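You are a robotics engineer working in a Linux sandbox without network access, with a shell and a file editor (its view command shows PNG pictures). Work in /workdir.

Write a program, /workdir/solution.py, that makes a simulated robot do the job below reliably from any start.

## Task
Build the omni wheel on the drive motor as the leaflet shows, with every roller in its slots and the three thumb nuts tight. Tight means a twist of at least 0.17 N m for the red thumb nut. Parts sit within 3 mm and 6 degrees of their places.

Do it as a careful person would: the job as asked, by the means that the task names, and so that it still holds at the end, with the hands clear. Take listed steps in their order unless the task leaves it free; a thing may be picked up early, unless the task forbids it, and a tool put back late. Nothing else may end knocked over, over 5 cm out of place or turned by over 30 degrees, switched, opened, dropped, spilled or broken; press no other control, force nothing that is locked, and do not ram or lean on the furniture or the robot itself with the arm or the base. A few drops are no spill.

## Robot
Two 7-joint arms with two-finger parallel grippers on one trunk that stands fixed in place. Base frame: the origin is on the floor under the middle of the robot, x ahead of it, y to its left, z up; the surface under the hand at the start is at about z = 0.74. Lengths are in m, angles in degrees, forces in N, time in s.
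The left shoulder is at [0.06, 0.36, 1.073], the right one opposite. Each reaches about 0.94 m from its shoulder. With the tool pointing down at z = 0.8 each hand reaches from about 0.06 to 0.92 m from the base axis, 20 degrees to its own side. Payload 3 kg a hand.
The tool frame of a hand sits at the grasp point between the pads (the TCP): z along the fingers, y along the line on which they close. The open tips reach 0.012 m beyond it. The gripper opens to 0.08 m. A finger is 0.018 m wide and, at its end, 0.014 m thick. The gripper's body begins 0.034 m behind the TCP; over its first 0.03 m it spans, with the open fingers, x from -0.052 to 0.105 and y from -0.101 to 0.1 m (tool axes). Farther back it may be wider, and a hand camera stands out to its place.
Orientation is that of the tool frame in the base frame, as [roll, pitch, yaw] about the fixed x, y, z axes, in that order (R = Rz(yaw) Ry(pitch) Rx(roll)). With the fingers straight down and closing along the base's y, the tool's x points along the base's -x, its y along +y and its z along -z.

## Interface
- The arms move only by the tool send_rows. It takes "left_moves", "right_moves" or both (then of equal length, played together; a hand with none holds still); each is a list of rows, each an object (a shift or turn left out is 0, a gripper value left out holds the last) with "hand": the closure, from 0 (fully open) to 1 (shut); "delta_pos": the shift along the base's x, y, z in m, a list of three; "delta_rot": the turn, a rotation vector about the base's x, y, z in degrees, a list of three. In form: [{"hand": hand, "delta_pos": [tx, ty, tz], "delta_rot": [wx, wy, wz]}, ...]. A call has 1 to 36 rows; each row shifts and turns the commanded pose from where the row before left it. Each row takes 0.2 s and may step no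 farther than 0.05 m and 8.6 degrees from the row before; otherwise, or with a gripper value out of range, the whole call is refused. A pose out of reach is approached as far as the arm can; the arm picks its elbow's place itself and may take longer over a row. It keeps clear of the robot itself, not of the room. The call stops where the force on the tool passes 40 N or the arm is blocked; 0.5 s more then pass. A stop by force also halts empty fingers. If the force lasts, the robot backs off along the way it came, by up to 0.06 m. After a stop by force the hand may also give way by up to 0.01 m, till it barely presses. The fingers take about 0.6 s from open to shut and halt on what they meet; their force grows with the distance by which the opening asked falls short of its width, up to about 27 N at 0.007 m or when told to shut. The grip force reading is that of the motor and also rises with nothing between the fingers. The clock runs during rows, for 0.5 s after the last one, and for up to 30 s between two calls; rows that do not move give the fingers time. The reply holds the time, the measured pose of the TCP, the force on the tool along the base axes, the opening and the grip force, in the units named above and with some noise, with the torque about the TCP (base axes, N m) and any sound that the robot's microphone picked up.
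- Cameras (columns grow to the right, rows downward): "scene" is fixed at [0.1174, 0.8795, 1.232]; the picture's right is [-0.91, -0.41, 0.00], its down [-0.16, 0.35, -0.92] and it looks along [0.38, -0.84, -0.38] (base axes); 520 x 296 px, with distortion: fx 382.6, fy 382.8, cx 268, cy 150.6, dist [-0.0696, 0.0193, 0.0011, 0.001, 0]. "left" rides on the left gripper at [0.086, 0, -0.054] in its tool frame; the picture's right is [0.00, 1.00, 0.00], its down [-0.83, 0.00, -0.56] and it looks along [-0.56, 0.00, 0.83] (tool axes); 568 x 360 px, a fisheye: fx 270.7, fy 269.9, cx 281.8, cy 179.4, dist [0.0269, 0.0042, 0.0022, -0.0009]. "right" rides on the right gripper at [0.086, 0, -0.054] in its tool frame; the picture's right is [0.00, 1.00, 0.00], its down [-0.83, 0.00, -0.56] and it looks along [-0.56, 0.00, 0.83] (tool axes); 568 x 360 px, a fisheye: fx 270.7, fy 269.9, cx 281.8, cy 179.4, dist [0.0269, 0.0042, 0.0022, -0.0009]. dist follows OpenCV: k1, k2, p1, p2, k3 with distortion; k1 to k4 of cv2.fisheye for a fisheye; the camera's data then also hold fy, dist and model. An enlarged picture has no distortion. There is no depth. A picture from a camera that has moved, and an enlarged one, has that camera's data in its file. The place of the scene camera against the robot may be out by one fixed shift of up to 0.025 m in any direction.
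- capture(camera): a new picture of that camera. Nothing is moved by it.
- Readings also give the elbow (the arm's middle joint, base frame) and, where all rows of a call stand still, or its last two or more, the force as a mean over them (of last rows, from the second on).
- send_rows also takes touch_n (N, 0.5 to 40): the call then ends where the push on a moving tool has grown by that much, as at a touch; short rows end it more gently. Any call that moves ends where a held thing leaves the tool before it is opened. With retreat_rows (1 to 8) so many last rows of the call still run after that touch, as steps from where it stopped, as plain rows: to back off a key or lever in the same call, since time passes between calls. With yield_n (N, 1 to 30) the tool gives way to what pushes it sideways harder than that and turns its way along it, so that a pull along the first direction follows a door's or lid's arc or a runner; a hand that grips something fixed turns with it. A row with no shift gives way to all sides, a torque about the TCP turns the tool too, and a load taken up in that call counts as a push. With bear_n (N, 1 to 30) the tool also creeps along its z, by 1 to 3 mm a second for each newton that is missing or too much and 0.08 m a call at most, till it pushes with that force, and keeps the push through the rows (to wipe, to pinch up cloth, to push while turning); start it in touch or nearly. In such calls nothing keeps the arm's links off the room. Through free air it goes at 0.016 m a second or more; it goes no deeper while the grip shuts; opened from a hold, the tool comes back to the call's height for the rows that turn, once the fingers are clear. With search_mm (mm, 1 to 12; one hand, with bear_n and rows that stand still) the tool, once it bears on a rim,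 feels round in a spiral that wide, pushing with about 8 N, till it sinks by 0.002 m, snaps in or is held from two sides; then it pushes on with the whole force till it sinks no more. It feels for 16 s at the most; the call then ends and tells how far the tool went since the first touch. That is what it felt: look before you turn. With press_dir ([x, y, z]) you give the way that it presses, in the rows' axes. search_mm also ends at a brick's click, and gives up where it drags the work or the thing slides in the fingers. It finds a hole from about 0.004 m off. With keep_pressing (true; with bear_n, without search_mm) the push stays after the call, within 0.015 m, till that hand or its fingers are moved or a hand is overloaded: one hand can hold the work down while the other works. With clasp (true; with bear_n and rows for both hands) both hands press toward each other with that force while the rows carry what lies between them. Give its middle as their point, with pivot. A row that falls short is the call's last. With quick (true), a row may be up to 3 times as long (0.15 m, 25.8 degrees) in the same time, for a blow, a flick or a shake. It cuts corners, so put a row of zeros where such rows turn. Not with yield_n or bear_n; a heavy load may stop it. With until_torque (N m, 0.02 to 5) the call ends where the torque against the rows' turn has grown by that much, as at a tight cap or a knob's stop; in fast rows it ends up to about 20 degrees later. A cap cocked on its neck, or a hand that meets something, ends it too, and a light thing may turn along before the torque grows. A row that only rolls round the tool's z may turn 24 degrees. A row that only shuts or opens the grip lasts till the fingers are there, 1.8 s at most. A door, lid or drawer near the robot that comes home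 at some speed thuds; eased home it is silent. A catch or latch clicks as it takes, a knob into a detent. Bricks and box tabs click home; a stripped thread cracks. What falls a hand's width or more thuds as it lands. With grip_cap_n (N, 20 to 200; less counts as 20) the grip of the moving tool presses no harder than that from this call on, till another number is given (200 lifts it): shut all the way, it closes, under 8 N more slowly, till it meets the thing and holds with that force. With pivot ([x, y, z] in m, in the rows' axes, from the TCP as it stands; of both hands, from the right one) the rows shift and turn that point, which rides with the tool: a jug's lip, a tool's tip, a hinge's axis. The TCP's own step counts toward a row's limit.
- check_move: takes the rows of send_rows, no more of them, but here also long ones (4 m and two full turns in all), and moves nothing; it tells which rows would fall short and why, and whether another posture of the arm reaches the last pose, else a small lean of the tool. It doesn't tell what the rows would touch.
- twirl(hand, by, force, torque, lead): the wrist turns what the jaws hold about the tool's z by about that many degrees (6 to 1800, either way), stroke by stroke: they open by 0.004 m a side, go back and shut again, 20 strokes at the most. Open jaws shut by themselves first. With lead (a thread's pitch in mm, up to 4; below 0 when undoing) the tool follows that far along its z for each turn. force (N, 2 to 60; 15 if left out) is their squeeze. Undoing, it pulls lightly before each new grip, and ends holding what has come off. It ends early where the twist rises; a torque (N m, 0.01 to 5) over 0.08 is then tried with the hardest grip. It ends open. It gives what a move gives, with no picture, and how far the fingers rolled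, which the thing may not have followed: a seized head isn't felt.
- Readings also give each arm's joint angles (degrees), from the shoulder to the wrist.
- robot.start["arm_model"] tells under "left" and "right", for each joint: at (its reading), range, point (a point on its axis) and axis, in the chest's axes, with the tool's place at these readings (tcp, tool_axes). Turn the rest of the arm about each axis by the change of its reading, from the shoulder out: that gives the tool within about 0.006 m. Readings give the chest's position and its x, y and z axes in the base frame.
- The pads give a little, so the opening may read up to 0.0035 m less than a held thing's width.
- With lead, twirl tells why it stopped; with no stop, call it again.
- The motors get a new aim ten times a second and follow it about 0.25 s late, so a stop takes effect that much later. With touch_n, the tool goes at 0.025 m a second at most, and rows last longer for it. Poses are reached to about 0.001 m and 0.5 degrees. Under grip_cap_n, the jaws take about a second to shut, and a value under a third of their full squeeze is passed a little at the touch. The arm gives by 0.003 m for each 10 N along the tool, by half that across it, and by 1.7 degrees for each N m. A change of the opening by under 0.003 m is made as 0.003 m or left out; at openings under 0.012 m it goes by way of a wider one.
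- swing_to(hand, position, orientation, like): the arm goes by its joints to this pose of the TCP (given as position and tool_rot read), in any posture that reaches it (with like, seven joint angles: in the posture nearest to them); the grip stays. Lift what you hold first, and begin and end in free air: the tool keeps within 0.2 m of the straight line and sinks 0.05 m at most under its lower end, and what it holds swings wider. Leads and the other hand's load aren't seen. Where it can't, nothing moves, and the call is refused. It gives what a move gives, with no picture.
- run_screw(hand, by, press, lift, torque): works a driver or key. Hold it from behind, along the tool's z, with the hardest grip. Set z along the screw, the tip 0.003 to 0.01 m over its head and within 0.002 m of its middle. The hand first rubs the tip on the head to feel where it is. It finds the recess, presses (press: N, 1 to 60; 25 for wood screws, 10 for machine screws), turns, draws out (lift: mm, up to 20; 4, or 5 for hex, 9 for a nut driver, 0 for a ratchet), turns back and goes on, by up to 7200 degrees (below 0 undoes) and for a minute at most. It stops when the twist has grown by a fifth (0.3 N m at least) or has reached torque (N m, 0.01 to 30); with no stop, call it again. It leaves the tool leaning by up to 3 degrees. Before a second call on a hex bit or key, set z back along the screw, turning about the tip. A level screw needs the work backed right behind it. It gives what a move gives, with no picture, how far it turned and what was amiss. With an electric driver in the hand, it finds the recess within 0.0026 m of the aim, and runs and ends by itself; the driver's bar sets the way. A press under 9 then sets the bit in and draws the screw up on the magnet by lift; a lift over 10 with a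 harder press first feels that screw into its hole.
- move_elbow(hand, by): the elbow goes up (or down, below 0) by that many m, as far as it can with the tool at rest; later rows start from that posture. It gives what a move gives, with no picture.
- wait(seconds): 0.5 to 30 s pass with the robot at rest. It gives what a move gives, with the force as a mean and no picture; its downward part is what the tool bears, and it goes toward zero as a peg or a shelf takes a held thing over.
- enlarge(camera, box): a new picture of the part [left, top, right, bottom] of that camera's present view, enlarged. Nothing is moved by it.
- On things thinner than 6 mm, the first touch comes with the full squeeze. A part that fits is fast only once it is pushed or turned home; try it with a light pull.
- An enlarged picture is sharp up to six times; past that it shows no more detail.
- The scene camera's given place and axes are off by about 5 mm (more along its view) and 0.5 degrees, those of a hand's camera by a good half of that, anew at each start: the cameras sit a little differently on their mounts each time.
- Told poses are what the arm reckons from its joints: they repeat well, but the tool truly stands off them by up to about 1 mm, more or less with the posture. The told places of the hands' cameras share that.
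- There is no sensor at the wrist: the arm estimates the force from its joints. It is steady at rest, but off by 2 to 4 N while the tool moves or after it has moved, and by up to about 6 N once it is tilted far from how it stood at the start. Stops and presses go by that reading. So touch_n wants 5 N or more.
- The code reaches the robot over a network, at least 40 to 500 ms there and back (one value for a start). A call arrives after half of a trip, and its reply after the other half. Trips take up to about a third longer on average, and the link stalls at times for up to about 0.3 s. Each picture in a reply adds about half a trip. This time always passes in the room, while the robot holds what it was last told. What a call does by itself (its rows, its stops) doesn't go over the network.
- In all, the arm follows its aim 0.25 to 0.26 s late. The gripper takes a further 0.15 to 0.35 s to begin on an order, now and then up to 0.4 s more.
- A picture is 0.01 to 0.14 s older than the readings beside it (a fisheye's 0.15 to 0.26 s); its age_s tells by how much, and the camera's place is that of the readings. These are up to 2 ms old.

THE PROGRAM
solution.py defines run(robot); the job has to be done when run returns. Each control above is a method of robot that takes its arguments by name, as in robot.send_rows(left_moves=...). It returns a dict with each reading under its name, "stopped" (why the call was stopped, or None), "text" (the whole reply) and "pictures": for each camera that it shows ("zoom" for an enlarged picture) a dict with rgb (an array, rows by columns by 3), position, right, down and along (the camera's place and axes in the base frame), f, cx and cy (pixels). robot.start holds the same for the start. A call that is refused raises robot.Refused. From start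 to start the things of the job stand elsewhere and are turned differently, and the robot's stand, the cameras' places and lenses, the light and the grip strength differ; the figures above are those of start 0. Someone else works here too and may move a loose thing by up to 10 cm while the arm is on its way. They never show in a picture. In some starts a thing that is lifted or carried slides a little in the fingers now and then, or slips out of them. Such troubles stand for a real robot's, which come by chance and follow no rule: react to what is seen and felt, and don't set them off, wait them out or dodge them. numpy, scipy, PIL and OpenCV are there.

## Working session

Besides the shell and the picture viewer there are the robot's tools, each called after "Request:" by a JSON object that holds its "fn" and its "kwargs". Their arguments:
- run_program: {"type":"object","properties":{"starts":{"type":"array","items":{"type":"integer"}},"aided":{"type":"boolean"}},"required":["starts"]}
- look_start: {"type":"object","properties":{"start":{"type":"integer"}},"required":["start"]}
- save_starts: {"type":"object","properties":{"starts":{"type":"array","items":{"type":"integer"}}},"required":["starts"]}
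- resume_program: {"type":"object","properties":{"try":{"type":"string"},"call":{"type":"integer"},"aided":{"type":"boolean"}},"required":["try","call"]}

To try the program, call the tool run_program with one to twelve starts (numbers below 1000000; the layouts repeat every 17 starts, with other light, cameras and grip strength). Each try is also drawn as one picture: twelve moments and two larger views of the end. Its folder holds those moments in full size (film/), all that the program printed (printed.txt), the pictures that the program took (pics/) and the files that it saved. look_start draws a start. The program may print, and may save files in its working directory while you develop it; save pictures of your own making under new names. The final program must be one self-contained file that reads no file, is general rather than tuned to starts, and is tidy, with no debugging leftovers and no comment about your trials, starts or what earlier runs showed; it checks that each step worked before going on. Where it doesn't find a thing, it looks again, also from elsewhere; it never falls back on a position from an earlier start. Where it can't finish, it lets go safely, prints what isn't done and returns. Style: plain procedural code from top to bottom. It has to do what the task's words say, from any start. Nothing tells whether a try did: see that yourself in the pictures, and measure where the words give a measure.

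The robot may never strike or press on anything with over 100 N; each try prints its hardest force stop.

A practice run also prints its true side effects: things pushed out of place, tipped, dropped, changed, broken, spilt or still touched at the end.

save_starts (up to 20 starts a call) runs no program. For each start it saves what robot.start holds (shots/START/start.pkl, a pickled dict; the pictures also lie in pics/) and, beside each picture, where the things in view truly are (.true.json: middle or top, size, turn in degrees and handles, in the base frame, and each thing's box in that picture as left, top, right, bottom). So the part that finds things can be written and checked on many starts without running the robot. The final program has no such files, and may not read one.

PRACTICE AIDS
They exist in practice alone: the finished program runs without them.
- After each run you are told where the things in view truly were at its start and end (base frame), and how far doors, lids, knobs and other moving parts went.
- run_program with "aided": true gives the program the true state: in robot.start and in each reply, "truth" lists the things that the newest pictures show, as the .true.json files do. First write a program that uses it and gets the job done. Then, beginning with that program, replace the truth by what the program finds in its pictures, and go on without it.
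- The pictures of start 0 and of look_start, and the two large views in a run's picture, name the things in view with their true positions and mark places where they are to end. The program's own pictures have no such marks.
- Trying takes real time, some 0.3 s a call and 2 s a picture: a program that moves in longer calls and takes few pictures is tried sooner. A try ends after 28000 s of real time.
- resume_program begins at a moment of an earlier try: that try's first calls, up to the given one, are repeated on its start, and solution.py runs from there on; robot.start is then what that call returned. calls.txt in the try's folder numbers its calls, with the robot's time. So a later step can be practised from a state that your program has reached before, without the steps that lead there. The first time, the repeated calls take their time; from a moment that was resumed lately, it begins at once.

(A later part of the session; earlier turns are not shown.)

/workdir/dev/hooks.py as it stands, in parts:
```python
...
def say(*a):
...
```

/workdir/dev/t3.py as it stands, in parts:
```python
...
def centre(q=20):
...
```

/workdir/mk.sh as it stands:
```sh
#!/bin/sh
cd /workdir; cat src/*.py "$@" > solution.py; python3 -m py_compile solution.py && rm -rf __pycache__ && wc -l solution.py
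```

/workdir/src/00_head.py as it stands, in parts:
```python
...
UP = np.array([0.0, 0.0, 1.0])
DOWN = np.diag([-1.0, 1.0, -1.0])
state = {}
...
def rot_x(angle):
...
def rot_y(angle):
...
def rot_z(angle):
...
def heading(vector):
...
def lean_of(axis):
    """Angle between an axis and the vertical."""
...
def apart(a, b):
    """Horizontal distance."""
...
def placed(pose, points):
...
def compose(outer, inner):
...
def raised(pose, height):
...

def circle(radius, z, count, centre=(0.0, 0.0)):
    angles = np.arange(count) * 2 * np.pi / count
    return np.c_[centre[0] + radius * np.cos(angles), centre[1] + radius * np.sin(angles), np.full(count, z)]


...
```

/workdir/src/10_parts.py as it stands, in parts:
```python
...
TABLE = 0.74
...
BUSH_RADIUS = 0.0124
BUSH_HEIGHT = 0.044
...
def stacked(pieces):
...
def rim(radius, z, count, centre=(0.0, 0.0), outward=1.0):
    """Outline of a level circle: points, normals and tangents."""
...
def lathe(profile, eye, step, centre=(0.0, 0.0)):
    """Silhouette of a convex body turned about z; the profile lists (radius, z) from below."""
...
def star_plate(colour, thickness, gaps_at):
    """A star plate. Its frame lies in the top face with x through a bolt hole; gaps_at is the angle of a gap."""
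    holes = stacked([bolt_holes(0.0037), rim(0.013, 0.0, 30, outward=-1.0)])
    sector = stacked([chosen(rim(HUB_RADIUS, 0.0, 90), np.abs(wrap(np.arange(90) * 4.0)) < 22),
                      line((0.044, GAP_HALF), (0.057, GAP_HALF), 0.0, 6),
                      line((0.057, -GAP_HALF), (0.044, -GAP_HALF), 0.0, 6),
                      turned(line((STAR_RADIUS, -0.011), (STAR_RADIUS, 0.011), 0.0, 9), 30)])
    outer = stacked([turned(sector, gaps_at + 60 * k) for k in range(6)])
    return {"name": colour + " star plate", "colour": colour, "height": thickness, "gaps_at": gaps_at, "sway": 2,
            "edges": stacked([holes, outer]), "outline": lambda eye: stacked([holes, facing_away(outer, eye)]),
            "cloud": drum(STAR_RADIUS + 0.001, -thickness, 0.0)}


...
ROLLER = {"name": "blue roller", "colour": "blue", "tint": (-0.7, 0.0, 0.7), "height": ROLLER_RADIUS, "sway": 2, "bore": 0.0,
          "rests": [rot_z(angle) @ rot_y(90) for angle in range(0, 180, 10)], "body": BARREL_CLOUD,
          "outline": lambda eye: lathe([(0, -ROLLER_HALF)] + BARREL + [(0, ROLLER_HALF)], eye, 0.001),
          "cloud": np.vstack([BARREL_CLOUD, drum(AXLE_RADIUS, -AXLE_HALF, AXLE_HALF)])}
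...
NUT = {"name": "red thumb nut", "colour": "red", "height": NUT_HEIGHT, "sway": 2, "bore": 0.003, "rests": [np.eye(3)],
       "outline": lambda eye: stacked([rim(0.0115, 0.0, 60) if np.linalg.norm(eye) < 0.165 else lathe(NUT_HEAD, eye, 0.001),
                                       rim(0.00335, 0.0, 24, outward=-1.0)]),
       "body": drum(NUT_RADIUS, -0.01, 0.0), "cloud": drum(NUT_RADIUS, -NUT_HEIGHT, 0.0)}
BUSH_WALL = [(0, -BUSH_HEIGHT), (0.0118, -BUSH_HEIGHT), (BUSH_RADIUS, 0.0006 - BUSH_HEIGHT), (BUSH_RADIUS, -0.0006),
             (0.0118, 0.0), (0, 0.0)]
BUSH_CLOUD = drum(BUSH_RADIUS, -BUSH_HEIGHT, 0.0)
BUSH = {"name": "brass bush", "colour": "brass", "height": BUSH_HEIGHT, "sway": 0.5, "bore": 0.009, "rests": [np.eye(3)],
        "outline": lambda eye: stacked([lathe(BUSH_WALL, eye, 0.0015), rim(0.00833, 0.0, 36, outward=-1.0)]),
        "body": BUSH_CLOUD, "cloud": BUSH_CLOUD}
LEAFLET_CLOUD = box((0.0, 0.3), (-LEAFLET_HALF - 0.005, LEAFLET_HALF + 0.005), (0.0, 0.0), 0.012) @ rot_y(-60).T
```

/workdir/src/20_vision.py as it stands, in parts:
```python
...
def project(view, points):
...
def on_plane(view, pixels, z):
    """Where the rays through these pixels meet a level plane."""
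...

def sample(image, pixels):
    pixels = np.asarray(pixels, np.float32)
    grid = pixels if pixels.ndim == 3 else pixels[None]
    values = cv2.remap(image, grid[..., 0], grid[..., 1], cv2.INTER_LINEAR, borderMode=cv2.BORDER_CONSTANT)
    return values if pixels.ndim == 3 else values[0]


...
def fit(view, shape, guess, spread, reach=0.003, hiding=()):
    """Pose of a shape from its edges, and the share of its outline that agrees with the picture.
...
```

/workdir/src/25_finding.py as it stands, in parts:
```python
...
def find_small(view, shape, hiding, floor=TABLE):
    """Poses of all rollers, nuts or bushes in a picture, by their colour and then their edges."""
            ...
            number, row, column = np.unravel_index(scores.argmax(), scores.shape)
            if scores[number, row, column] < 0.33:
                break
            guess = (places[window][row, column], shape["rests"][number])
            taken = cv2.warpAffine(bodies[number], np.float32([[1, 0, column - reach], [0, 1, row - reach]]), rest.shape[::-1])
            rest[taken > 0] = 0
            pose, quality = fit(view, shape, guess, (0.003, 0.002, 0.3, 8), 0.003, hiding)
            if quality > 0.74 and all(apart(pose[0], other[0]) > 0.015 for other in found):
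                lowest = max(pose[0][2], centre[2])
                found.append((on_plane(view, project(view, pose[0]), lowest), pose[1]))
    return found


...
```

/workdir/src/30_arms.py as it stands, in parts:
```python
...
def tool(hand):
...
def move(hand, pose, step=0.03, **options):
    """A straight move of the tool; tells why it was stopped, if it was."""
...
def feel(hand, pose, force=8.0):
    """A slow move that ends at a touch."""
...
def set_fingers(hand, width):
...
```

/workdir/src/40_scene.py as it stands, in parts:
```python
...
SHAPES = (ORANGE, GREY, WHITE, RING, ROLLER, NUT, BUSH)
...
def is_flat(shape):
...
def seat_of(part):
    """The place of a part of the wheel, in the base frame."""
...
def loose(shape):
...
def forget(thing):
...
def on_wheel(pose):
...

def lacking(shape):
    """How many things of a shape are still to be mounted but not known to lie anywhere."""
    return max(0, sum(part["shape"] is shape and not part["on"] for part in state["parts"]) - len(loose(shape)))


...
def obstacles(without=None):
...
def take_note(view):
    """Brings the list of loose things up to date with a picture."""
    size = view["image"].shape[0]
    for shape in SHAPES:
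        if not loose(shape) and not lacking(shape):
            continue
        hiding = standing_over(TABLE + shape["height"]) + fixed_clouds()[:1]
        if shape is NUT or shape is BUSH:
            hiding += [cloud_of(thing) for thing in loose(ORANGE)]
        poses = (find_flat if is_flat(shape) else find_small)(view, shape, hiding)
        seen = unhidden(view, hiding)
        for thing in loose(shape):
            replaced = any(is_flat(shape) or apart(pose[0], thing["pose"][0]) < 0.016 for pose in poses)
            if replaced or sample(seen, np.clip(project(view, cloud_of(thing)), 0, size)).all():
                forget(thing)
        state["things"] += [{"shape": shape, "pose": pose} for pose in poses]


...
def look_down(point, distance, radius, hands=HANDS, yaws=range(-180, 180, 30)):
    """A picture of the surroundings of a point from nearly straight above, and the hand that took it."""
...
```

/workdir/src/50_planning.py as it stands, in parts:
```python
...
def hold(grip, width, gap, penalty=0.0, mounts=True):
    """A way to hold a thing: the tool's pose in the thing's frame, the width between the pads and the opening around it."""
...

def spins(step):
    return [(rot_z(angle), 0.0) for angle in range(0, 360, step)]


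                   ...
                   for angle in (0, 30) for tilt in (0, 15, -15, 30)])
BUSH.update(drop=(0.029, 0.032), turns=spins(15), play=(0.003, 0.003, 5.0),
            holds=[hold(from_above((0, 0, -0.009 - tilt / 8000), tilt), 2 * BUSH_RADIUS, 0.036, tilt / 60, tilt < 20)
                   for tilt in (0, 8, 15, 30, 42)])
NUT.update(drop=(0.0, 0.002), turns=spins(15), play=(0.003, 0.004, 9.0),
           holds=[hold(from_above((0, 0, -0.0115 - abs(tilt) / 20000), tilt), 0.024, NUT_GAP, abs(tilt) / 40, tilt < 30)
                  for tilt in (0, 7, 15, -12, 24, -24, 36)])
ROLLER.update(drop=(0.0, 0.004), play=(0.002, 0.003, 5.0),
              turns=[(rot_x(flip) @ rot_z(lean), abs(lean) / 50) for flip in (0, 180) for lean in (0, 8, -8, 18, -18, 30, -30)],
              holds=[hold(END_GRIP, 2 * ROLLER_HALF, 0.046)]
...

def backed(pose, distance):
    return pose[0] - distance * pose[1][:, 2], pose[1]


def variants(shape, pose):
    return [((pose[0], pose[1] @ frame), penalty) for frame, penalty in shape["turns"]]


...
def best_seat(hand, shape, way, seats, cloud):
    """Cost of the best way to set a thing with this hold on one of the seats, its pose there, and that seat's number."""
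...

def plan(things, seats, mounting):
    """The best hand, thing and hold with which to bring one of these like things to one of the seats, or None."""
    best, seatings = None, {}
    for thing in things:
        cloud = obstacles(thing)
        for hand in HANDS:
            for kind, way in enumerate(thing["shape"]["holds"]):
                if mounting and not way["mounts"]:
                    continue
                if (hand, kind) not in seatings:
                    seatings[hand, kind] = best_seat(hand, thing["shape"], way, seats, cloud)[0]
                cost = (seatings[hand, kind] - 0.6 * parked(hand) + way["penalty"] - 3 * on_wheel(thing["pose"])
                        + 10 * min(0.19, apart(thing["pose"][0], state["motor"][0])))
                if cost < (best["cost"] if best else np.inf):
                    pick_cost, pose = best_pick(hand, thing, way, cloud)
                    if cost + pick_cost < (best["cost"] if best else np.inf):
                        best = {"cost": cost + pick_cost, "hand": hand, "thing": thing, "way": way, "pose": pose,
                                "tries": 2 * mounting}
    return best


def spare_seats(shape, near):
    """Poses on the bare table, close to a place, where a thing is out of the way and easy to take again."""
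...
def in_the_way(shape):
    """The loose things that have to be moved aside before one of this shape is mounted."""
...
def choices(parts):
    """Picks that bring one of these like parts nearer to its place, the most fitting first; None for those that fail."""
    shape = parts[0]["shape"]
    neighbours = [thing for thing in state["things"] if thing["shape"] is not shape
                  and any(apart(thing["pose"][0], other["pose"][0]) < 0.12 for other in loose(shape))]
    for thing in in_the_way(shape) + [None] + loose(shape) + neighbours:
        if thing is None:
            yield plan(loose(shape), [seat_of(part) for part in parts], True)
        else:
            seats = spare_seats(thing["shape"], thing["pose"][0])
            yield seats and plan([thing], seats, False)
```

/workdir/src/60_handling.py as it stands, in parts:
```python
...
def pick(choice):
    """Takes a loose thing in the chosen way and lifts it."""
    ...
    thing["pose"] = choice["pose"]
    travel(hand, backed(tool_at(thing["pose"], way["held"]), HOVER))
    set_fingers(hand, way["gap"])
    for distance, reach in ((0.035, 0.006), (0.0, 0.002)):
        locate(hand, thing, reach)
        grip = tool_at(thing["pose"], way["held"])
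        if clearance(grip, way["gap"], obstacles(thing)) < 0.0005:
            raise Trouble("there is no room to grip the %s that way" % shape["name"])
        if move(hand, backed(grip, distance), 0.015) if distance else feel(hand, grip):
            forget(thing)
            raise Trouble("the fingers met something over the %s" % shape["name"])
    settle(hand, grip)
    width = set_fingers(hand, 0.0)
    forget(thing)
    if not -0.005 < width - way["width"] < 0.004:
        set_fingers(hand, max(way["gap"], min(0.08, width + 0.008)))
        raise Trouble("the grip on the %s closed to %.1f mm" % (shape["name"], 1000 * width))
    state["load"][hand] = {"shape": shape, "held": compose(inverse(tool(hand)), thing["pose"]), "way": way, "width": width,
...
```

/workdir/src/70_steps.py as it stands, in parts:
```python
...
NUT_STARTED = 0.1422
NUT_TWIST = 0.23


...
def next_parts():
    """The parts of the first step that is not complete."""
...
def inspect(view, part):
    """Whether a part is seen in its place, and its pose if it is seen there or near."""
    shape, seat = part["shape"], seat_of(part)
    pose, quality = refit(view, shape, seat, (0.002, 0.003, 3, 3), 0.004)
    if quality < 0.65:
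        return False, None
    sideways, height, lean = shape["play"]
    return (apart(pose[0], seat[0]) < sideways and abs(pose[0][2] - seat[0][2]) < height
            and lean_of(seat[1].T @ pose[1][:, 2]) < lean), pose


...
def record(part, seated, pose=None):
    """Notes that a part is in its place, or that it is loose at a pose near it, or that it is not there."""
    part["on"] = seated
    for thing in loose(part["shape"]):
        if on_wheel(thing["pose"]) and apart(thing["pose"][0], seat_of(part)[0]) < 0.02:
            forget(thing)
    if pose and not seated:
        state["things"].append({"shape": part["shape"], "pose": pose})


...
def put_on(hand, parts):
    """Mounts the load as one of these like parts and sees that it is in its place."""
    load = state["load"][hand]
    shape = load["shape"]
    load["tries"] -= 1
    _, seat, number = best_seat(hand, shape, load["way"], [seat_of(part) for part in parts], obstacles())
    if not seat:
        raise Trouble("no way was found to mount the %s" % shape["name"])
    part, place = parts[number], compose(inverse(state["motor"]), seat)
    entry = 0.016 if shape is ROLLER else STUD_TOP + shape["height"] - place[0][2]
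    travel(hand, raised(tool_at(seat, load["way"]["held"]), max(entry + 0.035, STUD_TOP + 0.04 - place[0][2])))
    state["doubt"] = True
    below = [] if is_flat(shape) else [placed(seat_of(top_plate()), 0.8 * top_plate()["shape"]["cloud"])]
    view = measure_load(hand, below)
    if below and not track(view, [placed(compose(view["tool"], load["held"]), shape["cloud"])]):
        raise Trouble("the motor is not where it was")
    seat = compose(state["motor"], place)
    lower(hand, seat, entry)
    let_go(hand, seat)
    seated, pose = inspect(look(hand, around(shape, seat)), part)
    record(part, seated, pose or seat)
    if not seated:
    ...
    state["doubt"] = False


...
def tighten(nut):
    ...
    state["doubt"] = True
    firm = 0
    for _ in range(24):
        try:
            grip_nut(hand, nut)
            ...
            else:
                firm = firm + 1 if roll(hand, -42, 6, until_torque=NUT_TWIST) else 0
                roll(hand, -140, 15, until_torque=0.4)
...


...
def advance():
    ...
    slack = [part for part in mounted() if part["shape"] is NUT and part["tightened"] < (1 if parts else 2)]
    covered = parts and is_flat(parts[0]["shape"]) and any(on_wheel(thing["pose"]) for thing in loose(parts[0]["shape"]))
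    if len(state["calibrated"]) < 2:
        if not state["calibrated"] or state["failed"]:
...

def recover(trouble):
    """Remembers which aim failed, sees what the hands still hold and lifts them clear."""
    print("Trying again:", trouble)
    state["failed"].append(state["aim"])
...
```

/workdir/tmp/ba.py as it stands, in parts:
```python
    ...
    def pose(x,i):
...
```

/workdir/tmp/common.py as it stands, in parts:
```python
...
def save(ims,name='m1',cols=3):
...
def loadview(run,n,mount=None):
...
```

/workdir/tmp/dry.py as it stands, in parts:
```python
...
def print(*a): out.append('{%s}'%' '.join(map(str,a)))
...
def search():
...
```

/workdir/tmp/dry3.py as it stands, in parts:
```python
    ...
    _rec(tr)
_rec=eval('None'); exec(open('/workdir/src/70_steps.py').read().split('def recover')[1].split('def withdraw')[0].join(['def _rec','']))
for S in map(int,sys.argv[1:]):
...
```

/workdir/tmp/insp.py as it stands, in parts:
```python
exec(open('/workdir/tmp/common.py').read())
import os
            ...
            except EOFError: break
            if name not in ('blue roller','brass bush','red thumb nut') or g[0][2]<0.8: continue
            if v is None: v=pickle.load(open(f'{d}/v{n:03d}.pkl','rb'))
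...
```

```bash
cd /workdir; f(){ echo "== $1"; grep -B$3 -A$4 " c$2 TROUBLE" runs/020_start$1/log.txt | sed -E 's/blue roller/ro/; s/ star plate//; s/  +/ /g; s/Trying again: //' | cut -c1-135; }; f 24 154 4 3; f 29 806 4 0; f 29 819 6 3; f 31 398 4 3; f 32 358 5 3
```

```text
== 24
 232.5 c146 PICK ro right cost 1.95 [ 628.3 -265.3 752.5] d 272 lean 0 yaw -70 w 0.038 [ 9. 35. 0. 120. -0. 26. 80.]
 237.6 c150 fit v28 ro q=0.92 [-0.7 -0.4 1.1] mm [-2.9 8.1 0.7] deg
 241.5 c153 fit v29 ro q=0.98 [-0.2 -0.5 0.2] mm [-0.4 1. -0.4] deg
 244.7 c154 feel TOUCH [0.3 0.5 6.5] mm [ 0.2 -0.5 0.1] deg F [1.1, 1.7, 0.6]
 244.7 c154 TROUBLE the fingers met something over the ro
 247.9 c155 SEARCH
 253.0 c159 note v30 lacking [] loose 17
 253.0 c159 PICK ro right cost 1.95 [ 650. -396. 752.5] d 399 lean 0 yaw -26 w 0.038 [ -3. 36. 0. 116. 0. 27. 22.]
== 29
1112.0 c795 PICK ro right cost 3.13 [ 399.3 -405.5 752.5] d 509 lean 8 yaw 74 w 0.038 [-14. 15. 0. 159. -51. 10. -37.]
1123.9 c802 fit v136 ro q=0.99 [-0.1 -0.9 -1.3] mm [0.1 0.2 0.1] deg
1126.9 c805 fit v137 ro q=0.96 [ 0.1 -0.7 0.1] mm [0. 0.1 0.1] deg
1129.8 c806 feel TOUCH [-0. -0.3 -0.2] mm [-0. -0.1 0.1] deg F [0.5, 0.1, 0.2]
1129.8 c806 TROUBLE the fingers met something over the ro
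== 29
1133.0 c807 SEARCH
1137.0 c811 note v138 lacking [] loose 9
1137.0 c811 PICK ro right cost 2.63 [ 398.7 -408.8 752.5] d 512 lean 8 yaw -106 w 0.038 [ -0. 16. 0. 158. 62. 9. 44.]
1144.2 c815 fit v139 ro q=0.98 [-0.3 -0.7 -1.4] mm [ 0. 0. -0.2] deg
1147.2 c818 fit v140 ro q=0.98 [-0.1 -0.3 0.2] mm [ 0. 0.1 -0.1] deg
1150.1 c819 feel TOUCH [0.6 0.5 0.1] mm [-0.1 0.2 -0.1] deg F [-0.3, 0.5, 0.6]
1150.1 c819 TROUBLE the fingers met something over the ro
1153.3 c820 SEARCH
1157.8 c824 note v141 lacking [] loose 9
1157.8 c824 PICK ro right cost 2.73 [ 398.9 -409.1 752.5] d 512 lean 30 yaw 74 w 0.038 [ -1. 17. 0. 152. -60. 34. -18.]
== 31
 551.8 c390 PICK ro right cost 2.58 [ 363.2 -415.8 752.5] d 503 lean 18 yaw 149 w 0.038 [ -11. 14. 0. 158. 14. 26. -173.]
 557.1 c394 fit v72 ro q=0.99 [-0.8 0. -1.1] mm [-0.1 0. 0. ] deg
 560.6 c397 fit v73 ro q=0.98 [0.1 0.3 0.4] mm [ 0.1 -0. -0.2] deg
 563.8 c398 feel TOUCH [-0.7 -0.2 -0.4] mm [0. 0. 0.1] deg F [0.2, 0.5, 1.8]
 563.8 c398 TROUBLE the fingers met something over the ro
 567.1 c399 SEARCH
 573.9 c403 note v74 lacking [] loose 9
 573.9 c403 PICK ro right cost 2.47 [ 338.7 -208. 752.5] d 312 lean 18 yaw 75 w 0.038 [ 30. 14. 0. 158. -32. 25. -15.]
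== 32
 465.7 c345 PICK ro right cost 2.00 [ 685.8 -188. 752.5] d 346 lean 0 yaw 81 w 0.038 [ 15. 43. 0. 102. 0. 34. -65.]
 471.1 c349 fit v63 ro q=0.98 [-2. 0.2 0.2] mm [-0. -0.1 -0.5] deg
 473.9 c352 fit v64 ro q=0.98 [ 0.4 -0.1 -0.1] mm [ 0. 0. -0.] deg
 476.5 c353 feel [-0.5 0.3 -0. ] mm [ 0.3 0. -0. ] deg F [2.6, 0.0, 3.6]
 480.6 c357 shut 0.0 21.1 [1.4, 0.6, 1.4]
 481.8 c358 TROUBLE the grip on the ro closed to 0.0 mm
 485.0 c359 SEARCH
 488.6 c363 note v65 lacking [] loose 11
 488.6 c363 PICK ro right cost 2.00 [ 609.2 -137.2 752.5] d 258 lean 0 yaw 42 w 0.038 [ 22. 36. 0. 116. -0. 28. -20.]
```

```bash
cd /workdir; for s in 24 31 29; do echo "== $s"; grep -E "TIGHTEN|nut z|roll " runs/020_start$s/log.txt | sed -E 's/.*TIGHTEN/\nT/; s/.*nut z ([0-9.]+).*/|\1/; s/.*roll -42.*(STOP|free) turned ([0-9]+)/a\1\2/; s/.*roll -140.*(STOP|free) turned ([0-9]+)/b\1\2/; s/STOP/S/; s/free/f/' | tr '\n' ' ' | sed 's/ T /\nT /g'; echo; done
```

```text
== 24

T |142.5 |142.4 |141.7 |141.2 |140.6 |140.2 |139.7 |139.2 |138.4 |138.1 af39 bf129 |137.5 af39 bf129 |137.1 af38 bS124 |136.7 af38 bf129 |136.7 af38 bf129 |136.7 af38 bf129 |136.8 aS22 bf128 |136.7 aS6 bf128 
T |142.5 |142.3 |141.6 |141.3 |140.6 |140.1 |139.6 |139.1 |138.5 |138.0 af39 bf132 |137.6 af39 bf132 |137.1 af39 bf132 |136.9 af40 bf131 |136.6 aS16 bS114 |136.6 aS18 bf131 
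T |142.6 |142.5 |142.1 |141.2 |140.9 |140.5 |139.9 |139.3 |138.8 |138.4 |137.9 af39 bf131 |137.5 af39 bf131 |136.9 af39 bS131 |137.1 aS9 bf132 |137.0 aS12 bf132 
T |136.8 aS4 bS30 |136.9 aS13 bf132 
T |136.6 aS3 bf135 |136.9 af39 bS38 |136.9 af40 bf134 |136.9 aS24 bf136 |136.9 af40 bf135 |136.8 af40 bS130 |137.2 af40 bf134 |136.9 aS27 bf136 |137.0 aS28 bf135 
T |136.4 aS1 bS37 |136.9 aS14 bf132 
== 31

T |141.8 |141.8 |141.3 |140.6 |140.4 |139.8 |139.2 |138.7 |138.2 |137.7 af41 bf135 |137.2 af40 bf137 |136.7 af40 bf135 |136.5 aS15 bS8 |136.2 aS26 bf136 
T |141.9 |141.8 |141.2 |140.5 |140.2 |139.7 |139.1 |138.8 |137.9 af40 bf135 |137.6 af40 bf135 |136.8 af40 bf134 |136.5 af40 bf134 |136.3 aS15 bS6 |136.1 af40 bf133 |136.1 af40 bf135 |136.4 af40 bf135 |136.2 aS5 bf133 |136.0 aS2 bf134 
T |135.7 aS4 bf134 |136.5 af40 bf134 |136.2 aS0 bf134 |136.5 af40 bS78 |136.1 aS17 bS41 |136.3 aS2 bS32 
T |141.9 |141.8 |141.3 |140.6 |140.1 |139.8 |139.3 |138.6 |138.2 |137.6 af41 bf137 |137.0 af41 bf137 |136.5 af41 bf137 |136.0 aS21 bf137 |136.2 af42 bf137 |136.1 aS2 bf137 |136.3 af41 bf137 |136.4 aS29 bf137 |136.2 aS2 bf138 
T |135.9 aS4 bf137 |136.3 aS2 bS31 
T |135.8 aS1 bf135 |136.1 aS38 bf135 
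== 29

T |141.8 |141.5 |141.0 |140.4 |140.0 |139.5 |139.0 |138.5 |138.0 af42 bf139 |137.1 af41 bf138 |136.9 af42 bf138 |136.4 af42 bS86 |136.1 aS7 bS24 |136.1 aS2 bS7 
T |141.8 |141.7 |141.0 |140.7 |140.1 |139.6 |139.0 |138.5 |137.9 af42 bf138 |137.7 af42 bf139 |137.1 af42 bf139 |136.3 af42 bS98 |136.0 aS1 bS25 |136.0 aS1 bS3 
T |135.8 aS7 bS4 |136.2 aS10 bS4 
T |135.8 aS2 bS3 |136.0 aS3 bS3 
T |141.7 |141.7 |141.1 |140.6 |140.2 |139.7 |139.0 |138.6 |138.2 |137.4 aS22 bf140 |136.9 af42 bf140 |136.6 aS19 bS138 |135.9 aS7 bS6 
T |135.7 aS1 bS14 |136.1 aS0 bS22 
```

```bash
cd /workdir; cat > tmp/ed.py <<'E'
def sub(fn,a,b,cnt=1):
    s=open('/workdir/src/'+fn).read(); assert s.count(a)==cnt,(fn,a,s.count(a)); open('/workdir/src/'+fn,'w').write(s.replace(a,b))
E
python3 - <<'E'
exec(open('/workdir/tmp/ed.py').read())
sub('70_steps.py','''    if quality < 0.65:
        return False, None
    sideways, height, lean = shape["play"]
    return (apart(pose[0], seat[0]) < sideways and abs(pose[0][2] - seat[0][2]) < height
            and lean_of(seat[1].T @ pose[1][:, 2]) < lean), pose
''','''    if quality < 0.58:
        return False, None
    sideways, height, lean = shape["play"]
    ray = (seat[0] - view["pose"][0]) / np.linalg.norm(seat[0] - view["pose"][0])
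    tilt = np.degrees(np.cross(seat[1][:, 2], pose[1][:, 2]))
    seated = (np.linalg.norm(np.cross(pose[0] - seat[0], ray)) < sideways and pose[0][2] - seat[0][2] < height
              and np.linalg.norm(tilt) < lean and abs(tilt @ ray) < 2.5)
    return seated, no_lower(view, pose, seat[0][2])
''')
sub('20_vision.py','''def sample(image, pixels):''','''def no_lower(view, pose, z):
    """A pose drawn up along its line of sight if it lies lower than it can: one picture tells distances least well."""
    return on_plane(view, project(view, pose[0]), max(pose[0][2], z)), pose[1]


def sample(image, pixels):''')
sub('25_finding.py','''                lowest = max(pose[0][2], centre[2])
                found.append((on_plane(view, project(view, pose[0]), lowest), pose[1]))
''','''                found.append(no_lower(view, pose, centre[2]))
''')
sub('50_planning.py','play=(0.003, 0.003, 5.0)','play=(0.0025, 0.007, 9.0)')
sub('50_planning.py','play=(0.003, 0.004, 9.0)','play=(0.0025, 0.008, 9.0)')
sub('50_planning.py','play=(0.002, 0.003, 5.0)','play=(0.0022, 0.003, 9.0)')
sub('50_planning.py','''            yield plan(loose(shape), [seat_of(part) for part in parts], True)
''','''            yield plan(loose(shape), [seat_of(part) for part in parts], True)
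''')
sub('50_planning.py','''def plan(things, seats, mounting):''','''def vacant(seats, without=None):
    """The seats on which no other loose thing lies."""
    others = [thing["pose"][0] for thing in state["things"] if thing is not without and on_wheel(thing["pose"])]
    return [all(apart(other, seat[0]) > 0.02 for other in others) for seat in seats]


def plan(things, seats, mounting):''')
sub('60_handling.py','''        if move(hand, backed(grip, distance), 0.015) if distance else feel(hand, grip):
''','''        stopped = move(hand, backed(grip, distance), 0.015) if distance else feel(hand, grip)
        if stopped and np.linalg.norm(tool(hand)[0] - grip[0]) > 0.0015:
''')
E
grep -n "seatings\|vacant" src/*.py; grep -B3 -A6 "c368 TROUBLE" runs/020_start23/log.txt | cut -c1-150;  grep  "PICK" runs/020_start23/log.txt | cut -c1-110 | sed -n 9,16p
```

```text
src/50_planning.py:125:def vacant(seats, without=None):
src/50_planning.py:133:    best, seatings = None, {}
src/50_planning.py:140:                if (hand, kind) not in seatings:
src/50_planning.py:141:                    seatings[hand, kind] = best_seat(hand, thing["shape"], way, seats, cloud)[0]
src/50_planning.py:142:                cost = (seatings[hand, kind] - 0.6 * parked(hand) + way["penalty"] - 3 * on_wheel(thing["pose"])
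 610.0 c365   feel  [-0.2  0.1 -0.3] mm [ 0.1  0.2 -0.2] deg F [-0.1, 0.2, 1.2]
 612.1 c366   shut 0.0373 23.0 [0.0, -0.3, 1.0]
 615.5 c368   ! send_rows stopped in row 4 (right hand): the held thing left the tool; the commanded pose is now the measured one | 
 615.5 c368 TROUBLE Trying again: the blue roller slipped out of the fingers
 617.8 c369 SEARCH
 623.5 c373 note v70 lacking [] loose 11
 623.5 c373 PICK blue roller right cost 2.03 [363.7 -49.2 752.5] d 174 lean 0 yaw -48 w 0.038 [ 46.  21.   0. 148.  -0.  11.  94.]
 630.9 c377   fit v71 blue roller q=0.63 [-0.6 -1.7  3.7] mm [  8.8 -12.6  -3.7] deg
 635.5 c380   fit v72 blue roller q=0.91 [0.1 0.2 1. ] mm [ 6.7 -8.   5.8] deg
 635.5 c380 TROUBLE Trying again: there is no room to grip the blue roller that way
 460.4 c277 PICK blue roller right cost 2.22 [380.8  92.9 752.5] d 192 lean 0 yaw 61 w 0.038 [ 55.  32.   0. 1
 513.1 c310 PICK orange star plate right cost 1.95 [551.6 182.2 765.5] d 203 lean 0 yaw 48 w 0.072 [48. 64.  0
 549.5 c331 PICK orange star plate right cost 1.96 [546.6 182.5 766.3] d 203 lean 0 yaw -13 w 0.072 [46. 60.  
 595.2 c357 PICK blue roller right cost 2.30 [308.  -90.9 752.5] d 239 lean 0 yaw -38 w 0.038 [ 47.  16.   0. 
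 623.5 c373 PICK blue roller right cost 2.03 [363.7 -49.2 752.5] d 174 lean 0 yaw -48 w 0.038 [ 46.  21.   0. 
 640.1 c381 PICK blue roller right cost 2.33 [ 396.2 -270.1  752.5] d 286 lean 8 yaw 15 w 0.038 [ 15.  15.   0
 689.4 c413 PICK blue roller right cost 2.32 [ 353.1 -183.1  752.5] d 245 lean 18 yaw 10 w 0.038 [ 30.  17.   
 731.1 c440 PICK blue roller right cost 2.48 [ 395.4 -388.8  752.5] d 395 lean 18 yaw -74 w 0.038 [ -6.  15.  
```

```bash
cd /workdir; python3 - <<'E'
exec(open('/workdir/tmp/ed.py').read())
sub('50_planning.py','''def vacant(seats, without=None):
    """The seats on which no other loose thing lies."""
    others = [thing["pose"][0] for thing in state["things"] if thing is not without and on_wheel(thing["pose"])]
    return [all(apart(other, seat[0]) > 0.02 for other in others) for seat in seats]


''','')
sub('50_planning.py',''' + way["penalty"] - 3 * on_wheel(thing["pose"])
''',''' + way["penalty"]
''')
sub('50_planning.py','''    neighbours = [thing for thing in state["things"] if thing["shape"] is not shape
                  and any(apart(thing["pose"][0], other["pose"][0]) < 0.12 for other in loose(shape))]
    for thing in in_the_way(shape) + [None] + loose(shape) + neighbours:
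        if thing is None:
            yield plan(loose(shape), [seat_of(part) for part in parts], True)
''','''    wanted = [thing for thing in loose(shape) if on_wheel(thing["pose"])] or loose(shape)
    neighbours = [thing for thing in state["things"] if thing["shape"] is not shape
                  and any(apart(thing["pose"][0], other["pose"][0]) < 0.12 for other in wanted)]
    for thing in in_the_way(shape) + [None] + wanted + neighbours:
        if thing is None:
            yield plan(wanted, [seat_of(part) for part in parts], True)
''')
sub('40_scene.py','''def lacking(shape):''','''def astray(part):
    """The loose things of a part's shape that lie at its place on the wheel without being seated."""
    return [thing for thing in loose(part["shape"]) if on_wheel(thing["pose"]) and apart(thing["pose"][0], seat_of(part)[0]) < 0.02]


def lacking(shape):''')
sub('70_steps.py','''    for thing in loose(part["shape"]):
        if on_wheel(thing["pose"]) and apart(thing["pose"][0], seat_of(part)[0]) < 0.02:
            forget(thing)
''','''    for thing in astray(part):
        forget(thing)
''')
sub('70_steps.py','''    load["tries"] -= 1
    _, seat, number = best_seat(hand, shape, load["way"], [seat_of(part) for part in parts], obstacles())
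''','''    load["tries"] -= 1
    parts = [part for part in parts if not astray(part)] or parts
    _, seat, number = best_seat(hand, shape, load["way"], [seat_of(part) for part in parts], obstacles())
''')
sub('70_steps.py','''    covered = parts and is_flat(parts[0]["shape"]) and any(on_wheel(thing["pose"]) for thing in loose(parts[0]["shape"]))
''','''    covered = parts and is_flat(parts[0]["shape"]) and astray(parts[0])
''')
sub('70_steps.py','''NUT_TWIST = 0.23
''','''NUT_TWISTS = (0.23, 0.19)
''')
sub('70_steps.py','''    firm = 0
    for _ in range(24):
''','''    firm = 0
    for stroke in range(28):
''')
sub('70_steps.py','until_torque=NUT_TWIST)','until_torque=NUT_TWISTS[stroke >= 20])')
E
cat dev/blob.py | cut -c1-100; cat blob.py; ls runs/020_start32/c*.pkl | head -8; grep -E "PICK" runs/020_start32/log.txt | cut -c1-120 | sed -n '1,2p;20,22p'
```

```text
BLOB='eJzNWnk8VOsbH7vSppu03jtKJSWhq1J5p6gjWYp0tWGGw8w0zJil0k4L1aTUKLckbotEokWKvJKS9pBos4aMLaqrUn5nlq
CALLS=311
import sys,base64,zlib
run,call=sys.argv[1],int(sys.argv[2])
b=base64.b64encode(zlib.compress(open(f'/workdir/runs/{run}/c{call:04d}.pkl','rb').read())).decode()
open('/workdir/dev/blob.py','w').write(f"BLOB={b!r}\nCALLS={call}\n")
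runs/020_start32/c0001.pkl
runs/020_start32/c0020.pkl
runs/020_start32/c0037.pkl
runs/020_start32/c0064.pkl
runs/020_start32/c0077.pkl
runs/020_start32/c0093.pkl
runs/020_start32/c0103.pkl
runs/020_start32/c0121.pkl
  83.7 c52 PICK brass bush right cost 3.83 [ 358.1 -133.1  785.1] d 231 lean 8 yaw 30 w 0.0248 [ 37.  13.   0. 154.   2.
 119.2 c77 PICK-ASIDE blue roller left cost 2.04 [577.1  28.  752.5] d 125 lean 0 yaw 178 w 0.025 [  33.   40.    0.  11
 786.8 c615 PICK red thumb nut left cost 2.04 [376.9 -79.  756. ] d 174 lean 0 yaw -74 w 0.024 [ 54.  33.   0. 127.  -0.
 972.3 c754 PICK red thumb nut left cost 2.16 [344.3 111.7 756. ] d 123 lean 12 yaw -62 w 0.024 [  52.   23.    0.  146.
1148.1 c888 PICK red thumb nut left cost 2.59 [ 366.  -203.8  756.5] d 295 lean 0 yaw -60 w 0.024 [ 61.  44.   0. 104.  
```

```bash
cd /workdir; cat > dev/drop.py <<'E'


def work():
    search()
    for rnd in range(3):
        for thing in loose(BUSH) + loose(NUT):
            try:
                c = plan([thing], spare_seats(thing['shape'], thing['pose'][0]), False)
                if not c: say('no plan'); continue
                pick(c); hand = c['hand']; load = state['load'][hand]
                p = compose(tool(hand), load['held'])
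                move(hand, raised(tool(hand), TABLE + load['shape']['height'] + (0.06, 0.08, 0.1)[rnd] - p[0][2]))
                p = compose(tool(hand), load['held'])
                set_fingers(hand, load['way']['gap']); state['load'][hand] = None
                move(hand, raised(tool(hand), 0.06))
                v, _ = look_down(np.r_[p[0][:2], TABLE], 0.25, 0.1)
                say('DROPPED', load['shape']['name'], v['n'], p[0] * 1000)
                take_note(v)
            except Trouble as t:
                recover(t)
E
python3 blob.py 020_start32 37; ./mk.sh dev/hooks.py dev/blob.py dev/drop.py
```

```text
1810 solution.py
```

Request:
{"fn": "resume_program", "kwargs": {"try": "020_start32", "call": 37}}

```text
start 32: the program ran to its end; ended at 379 s after 220 calls; force stops 0; side effects: none; picture: runs/021_start32/film.png
truly, at the start (base frame, m): drive motor middle [0.461, 0.073, 0.806], turned -88.0 degrees; brass bush middle [0.357, -0.135, 0.762], turned 36.0 degrees; grey star plate middle [0.36, 0.249, 0.746], turned -70.0 degrees; orange star plate middle [0.558, 0.268, 0.754], turned -95.0 degrees; white star plate middle [0.371, 0.487, 0.744], turned 123.0 degrees; clamp ring middle [0.315, 0.015, 0.743], turned -80.0 degrees; blue roller middle [0.25, 0.019, 0.752], turned -81.0 degrees; blue roller middle [0.645, -0.124, 0.752], turned -164.0 degrees; blue roller middle [0.35, -0.343, 0.752], turned -141.0 degrees; blue roller middle [0.438, -0.341, 0.758], turned -30.0 degrees; blue roller middle [0.292, -0.065, 0.752], turned 39.0 degrees; blue roller middle [0.684, -0.189, 0.752], turned -9.0 degrees; blue roller middle [0.427, -0.102, 0.758], turned 93.0 degrees; blue roller middle [0.597, 0.088, 0.752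], turned -32.0 degrees; blue roller middle [0.312, -0.263, 0.752], turned -126.0 degrees; blue roller middle [0.578, 0.026, 0.752], turned 178.0 degrees
truly, at the end (base frame, m): drive motor middle [0.461, 0.073, 0.806], turned -88.0 degrees; brass bush middle [0.365, -0.161, 0.752], turned -9.0 degrees; grey star plate middle [0.36, 0.249, 0.746], turned -70.0 degrees; orange star plate middle [0.558, 0.268, 0.754], turned -95.0 degrees; white star plate middle [0.371, 0.487, 0.744], turned 123.0 degrees; clamp ring middle [0.315, 0.015, 0.743], turned -80.0 degrees; blue roller middle [0.25, 0.019, 0.752], turned -81.0 degrees; blue roller middle [0.645, -0.124, 0.752], turned -164.0 degrees; blue roller middle [0.35, -0.343, 0.752], turned -141.0 degrees; blue roller middle [0.438, -0.341, 0.758], turned -30.0 degrees; blue roller middle [0.292, -0.065, 0.752], turned 39.0 degrees; blue roller middle [0.684, -0.189, 0.752], turned -9.0 degrees; blue roller middle [0.427, -0.102, 0.758], turned 93.0 degrees; blue roller middle [0.597, 0.088, 0.752], turned -32.0 degrees; blue roller middle [0.312, -0.263, 0.752], turned -126.0 degrees; blue roller middle [0.578, 0.026, 0.752], turned 178.0 degrees
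```

```bash
cd /workdir; grep -E "DROPPED|TROUBLE|note|no plan|CRASH|!" runs/021_start32/log.txt | cut -c1-120; N=$(grep DROPPED runs/021_start32/log.txt | sed -E 's/.*(bush|nut) ([0-9]+) .*/\2/' | tr '\n' ' '); python3 - $N <<'E'
exec(open('/workdir/tmp/common.py').read())
ims=[]
for n in sys.argv[1:]:
    v=loadview('021_start32',int(n)); im=cv2.resize(v['rgb'][110:460,110:460],(350,350)); cv2.putText(im,n,(5,18),0,0.6,(255,255,0),2); ims.append(im)
save(ims,'m1',4)
E
```

```text
  60.5 c42 note v0 lacking [('metal', 1), ('blue', 11), ('red', 2), ('brass', 1)] loose 5
  77.7 c49 note v1 lacking [('blue', 2)] loose 18
  90.3 c53 note v2 lacking [] loose 20
 121.9 c74 DROPPED brass bush 5 [ 369.7 -126.3  844.3]
 121.9 c74 note v5 lacking [('brass', 1)] loose 19
 158.8 c100 DROPPED red thumb nut 8 [345.4 108.8 816.4]
 158.8 c100 note v8 lacking [('brass', 1)] loose 19
 181.3 c113 TROUBLE Trying again: the fingers met something over the red thumb nut
 209.3 c135 DROPPED red thumb nut 13 [376.2 -81.1 815.8]
 209.3 c135 note v13 lacking [('brass', 1)] loose 19
 236.0 c156 DROPPED red thumb nut 16 [ 379.1 -182.2  836.4]
 236.0 c156 note v16 lacking [('red', 1), ('brass', 1)] loose 18
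 271.7 c182 DROPPED red thumb nut 19 [346.3 109.  836.7]
 271.7 c182 note v19 lacking [('red', 1), ('brass', 1)] loose 18
 307.9 c208 DROPPED red thumb nut 22 [374.  -80.8 837. ]
 307.9 c208 note v22 lacking [('red', 1), ('brass', 1)] loose 18
 340.2 c229   ! send_rows  | heard: thud
 345.3 c234 DROPPED red thumb nut 25 [347.1 110.6 856.5]
 345.3 c234 note v25 lacking [('red', 1), ('brass', 1)] loose 18
 373.5 c252   ! send_rows  | heard: thud
 378.7 c257 DROPPED red thumb nut 28 [374.9 -81.1 856.2]
 378.7 c257 note v28 lacking [('red', 1), ('brass', 1)] loose 18
```

View /workdir/tmp/m1.png

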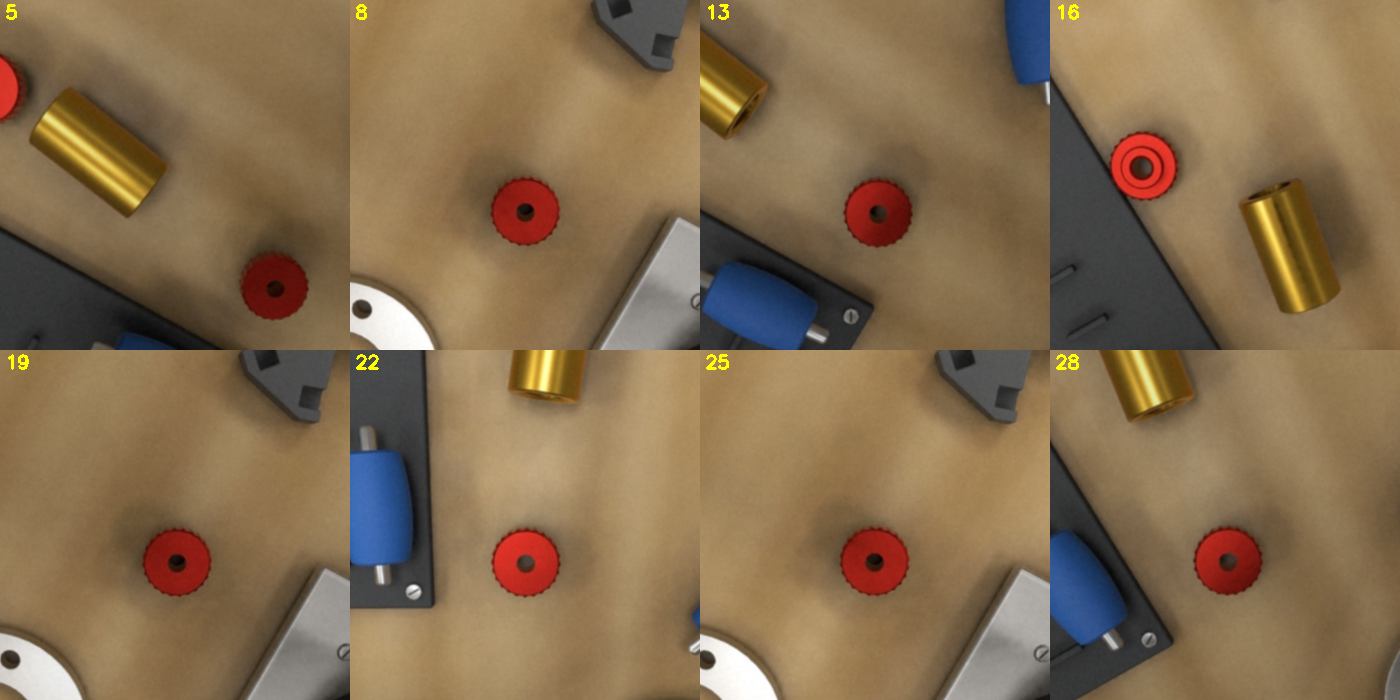

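```bash
cd /workdir; python3 - <<'E'
exec(open('/workdir/tmp/ed.py').read())
sub('10_parts.py','''BUSH = {"name": "brass bush", "colour": "brass", "height": BUSH_HEIGHT, "sway": 0.5, "bore": 0.009, "rests": [np.eye(3)],
        "outline": lambda eye: stacked([lathe(BUSH_WALL, eye, 0.0015), rim(0.00833, 0.0, 36, outward=-1.0)]),
        "body": BUSH_CLOUD, "cloud": BUSH_CLOUD}
''','''BUSH = {"name": "brass bush", "colour": "brass", "height": BUSH_HEIGHT, "sway": 0.5, "bore": 0.009, "rests": [np.eye(3)],
        "outline": lambda eye: stacked([lathe(BUSH_WALL, eye, 0.0015)] + [rim(0.00833, 0.0, 36, outward=-1.0)] * int(eye[2] > 0.06)),
        "body": BUSH_CLOUD, "cloud": BUSH_CLOUD}
FALLEN_BUSH = dict(BUSH, height=BUSH_RADIUS, bore=0.0, rests=ROLLER["rests"])
''')
sub('40_scene.py','''        poses = (find_flat if is_flat(shape) else find_small)(view, shape, hiding)
''','''        poses = (find_flat if is_flat(shape) else find_small)(view, shape, hiding)
        if shape is BUSH and not poses:
            poses = find_small(view, FALLEN_BUSH, hiding)[:1]
''')
sub('40_scene.py','''any(is_flat(shape) or apart(pose[0], thing["pose"][0]) < 0.016 for pose in poses)''','''any(shape not in (ROLLER, NUT) or apart(pose[0], thing["pose"][0]) < 0.016 for pose in poses)''')
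sub('50_planning.py','''def spins(step):
    return [(rot_z(angle), 0.0) for angle in range(0, 360, step)]
''','''def spins(step, first=(np.zeros(3), np.eye(3))):
    return [((first[0], first[1] @ rot_z(angle)), 0.0) for angle in range(0, 360, step)]
''')
sub('50_planning.py','''BUSH.update(drop=(0.029, 0.032), turns=spins(15), play''','''BUSH.update(drop=(0.029, 0.032), turns=spins(15) + spins(15, (-BUSH_HEIGHT * UP, rot_x(180))), play''')
sub('50_planning.py','''                   for tilt in (0, 8, 15, 30, 42)])''','''                   for tilt in (0, 8, 15, 30, 42)]
            + [hold(backed((-0.007 * UP, rot_y(-42) @ DOWN), 0.006), 2 * BUSH_RADIUS, 0.036, 1.0, False)])''')
sub('50_planning.py','''turns=[(rot_x(flip) @ rot_z(lean), abs(lean) / 50) for flip in (0, 180) for lean in (0, 8, -8, 18, -18, 30, -30)],''',
'''turns=[((np.zeros(3), rot_x(flip) @ rot_z(lean)), abs(lean) / 50)
                     for flip in (0, 180) for lean in (0, 8, -8, 18, -18, 30, -30)],''')
sub('50_planning.py','''def backed(pose, distance):
    return pose[0] - distance * pose[1][:, 2], pose[1]


''','')
sub('00_head.py','''def circle(radius''','''def backed(pose, distance):
    return pose[0] - distance * pose[1][:, 2], pose[1]


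def circle(radius''')
sub('50_planning.py','''[((pose[0], pose[1] @ frame), penalty) for frame, penalty in shape["turns"]]''','''[(compose(pose, change), penalty) for change, penalty in shape["turns"]]''')
sub('40_scene.py','shape not in (ROLLER, NUT) or','is_flat(shape) or shape is BUSH or')
E
cat > tmp/load.py <<'E'
exec(open('/workdir/tmp/common.py').read())
SH={s['name']:s for s in SHAPES}
def conv(x):
    if isinstance(x,dict): return {k:conv(v) for k,v in x.items()}
    if isinstance(x,list): return [conv(v) for v in x]
    if isinstance(x,str) and x.startswith('@'): return SH[x[1:]]
    return x
class R: pass
def loadstate(run,c):
    s=conv(pickle.load(open(f'/workdir/runs/{run}/c{c:04d}.pkl','rb'))); r=R(); r.start=s.pop('_start'); rd=s.pop('_reading')
    state.clear(); state.update(s,robot=r,reading=rd)
E
cat > tmp/t2.py <<'E'
exec(open('/workdir/tmp/load.py').read())
ims=[]
for n in range(5,29):
    v=loadview('021_start32',n)
    if v['opening']<0.07: continue
    a=find_small(v,BUSH,[]); b=find_small(v,FALLEN_BUSH,[])
    print(n,len(a),[(placed(p,[0,0,-0.022])*1000,round(heading(p[1][:,2])),round(fit(v,BUSH,p,(0.003,0.002,0.3,8))[1],2)) for p in b])
# false finds of a fallen bush where it stands or is absent
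for run in ('020_start18','020_start23','020_start29','020_start30','020_start25'):
    for n in range(0,14):
        v=loadview(run,n)
        if v['pose'][0][2]<1.09: continue
        b=find_small(v,FALLEN_BUSH,[])
        if b: print(run,n,len(find_small(v,BUSH,[])),[p[0]*1000 for p in b])
E
python3 tmp/t2.py
```

```text
5 0 [(array([ 364.84, -160.23,  752.26]), 82, np.float64(0.87))]
8 0 []
13 0 [(array([ 364.21, -160.03,  752.44]), 81, np.float64(0.95))]
16 0 [(array([ 365.12, -159.74,  752.42]), 81, np.float64(0.85))]
19 0 []
22 0 [(array([ 364.61, -160.19,  752.33]), 81, np.float64(0.92))]
25 0 []
28 0 [(array([ 364.11, -160.02,  752.39]), 81, np.float64(0.91))]
020_start29 0 1 [array([532.86, 181.34, 752.4 ])]
```

```bash
cd /workdir; cat > tmp/t3.py <<'E'
exec(open('/workdir/tmp/load.py').read())
import time
rng=np.random.default_rng(0)
for run in ('020_start18','020_start19','020_start21','020_start23','020_start24','020_start25','020_start27','020_start28','020_start29','020_start30','020_start31','020_start32'):
    cs=sorted(int(f[-8:-4]) for f in glob.glob(f'/workdir/runs/{run}/c[0-9]*.pkl'))
    for c in cs:
        loadstate(run,c)
        if state['load']['left'] or state['load']['right']: break
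    h='left' if state['load']['left'] else 'right'; p=tool(h)[0]; state['load'][h]=None
    base=list(state['things']); out=[]
    for ang in range(0,180,30):
        for _ in range(30):
            mid=np.r_[p[:2]+rng.normal(0,0.012,2),TABLE+BUSH_RADIUS]; F=rot_z(ang)@rot_y(90); pose=(mid+0.022*F[:,2],F)
            state['things']=base
            ob=obstacles()
            if np.linalg.norm(placed(pose,BUSH_CLOUD)[:,None,:2]-ob[None,:,:2],axis=2).min()>0.002: break
        state['things']=base+[{'shape':BUSH,'pose':pose}]
        ch=next(filter(None,choices(next_parts())),None)
        out.append('--' if not ch else '%s%s%.1f'%(ch['thing']['shape']['colour'][:2],ch['hand'][0].upper(),ch['cost']))
    print(run,(p[:2]*1000).round(),out,flush=True)
E
python3 tmp/t3.py
```

```text
020_start18 [321.  49.] ['meR2.8', 'meR2.8', 'meR2.8', 'meR2.9', 'meR2.8', 'meR2.8']
020_start19 [355.  -5.] ['blR2.1', 'blR2.1', 'blR2.1', 'meR2.3', 'meR2.3', 'brR5.6']
020_start21 [383.  -3.] ['brR5.2', 'blR1.5', 'blR1.5', 'brR5.0', 'blR1.5', 'blR1.5']
020_start23 [666.  44.] ['--', '--', '--', '--', '--', '--']
020_start24 [338.  25.] ['blR2.3', 'blR2.3', 'blR2.3', 'blR2.3', 'blR2.3', 'blR2.3']
020_start25 [265. 129.] ['meL3.0', 'meL3.0', 'reL2.3', 'meL3.0', 'meL3.0', 'meL3.0']
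020_start27 [391. 119.] ['brL5.4', 'brL6.0', '--', '--', '--', 'blL2.9']
020_start28 [362. 409.] ['brL5.0', 'brL5.0', 'brL5.0', 'brL5.0', 'brL5.0', 'brL5.0']
020_start29 [526. 165.] ['reL2.6', 'reL2.6', 'reL2.6', 'reL2.6', 'reL2.6', 'reL2.6']
020_start30 [290. 492.] ['brL5.0', 'brL5.5', '--', 'brL5.0', 'brL5.2', 'brL5.0']
020_start31 [328. -77.] ['reR2.0', 'reR2.0', 'blL2.5', 'brR5.2', 'reR2.0', 'brR5.5']
020_start32 [ 370. -126.] ['blR1.8', 'blR1.8', 'blR1.8', 'blR1.8', 'blR1.8', 'blR1.8']
```

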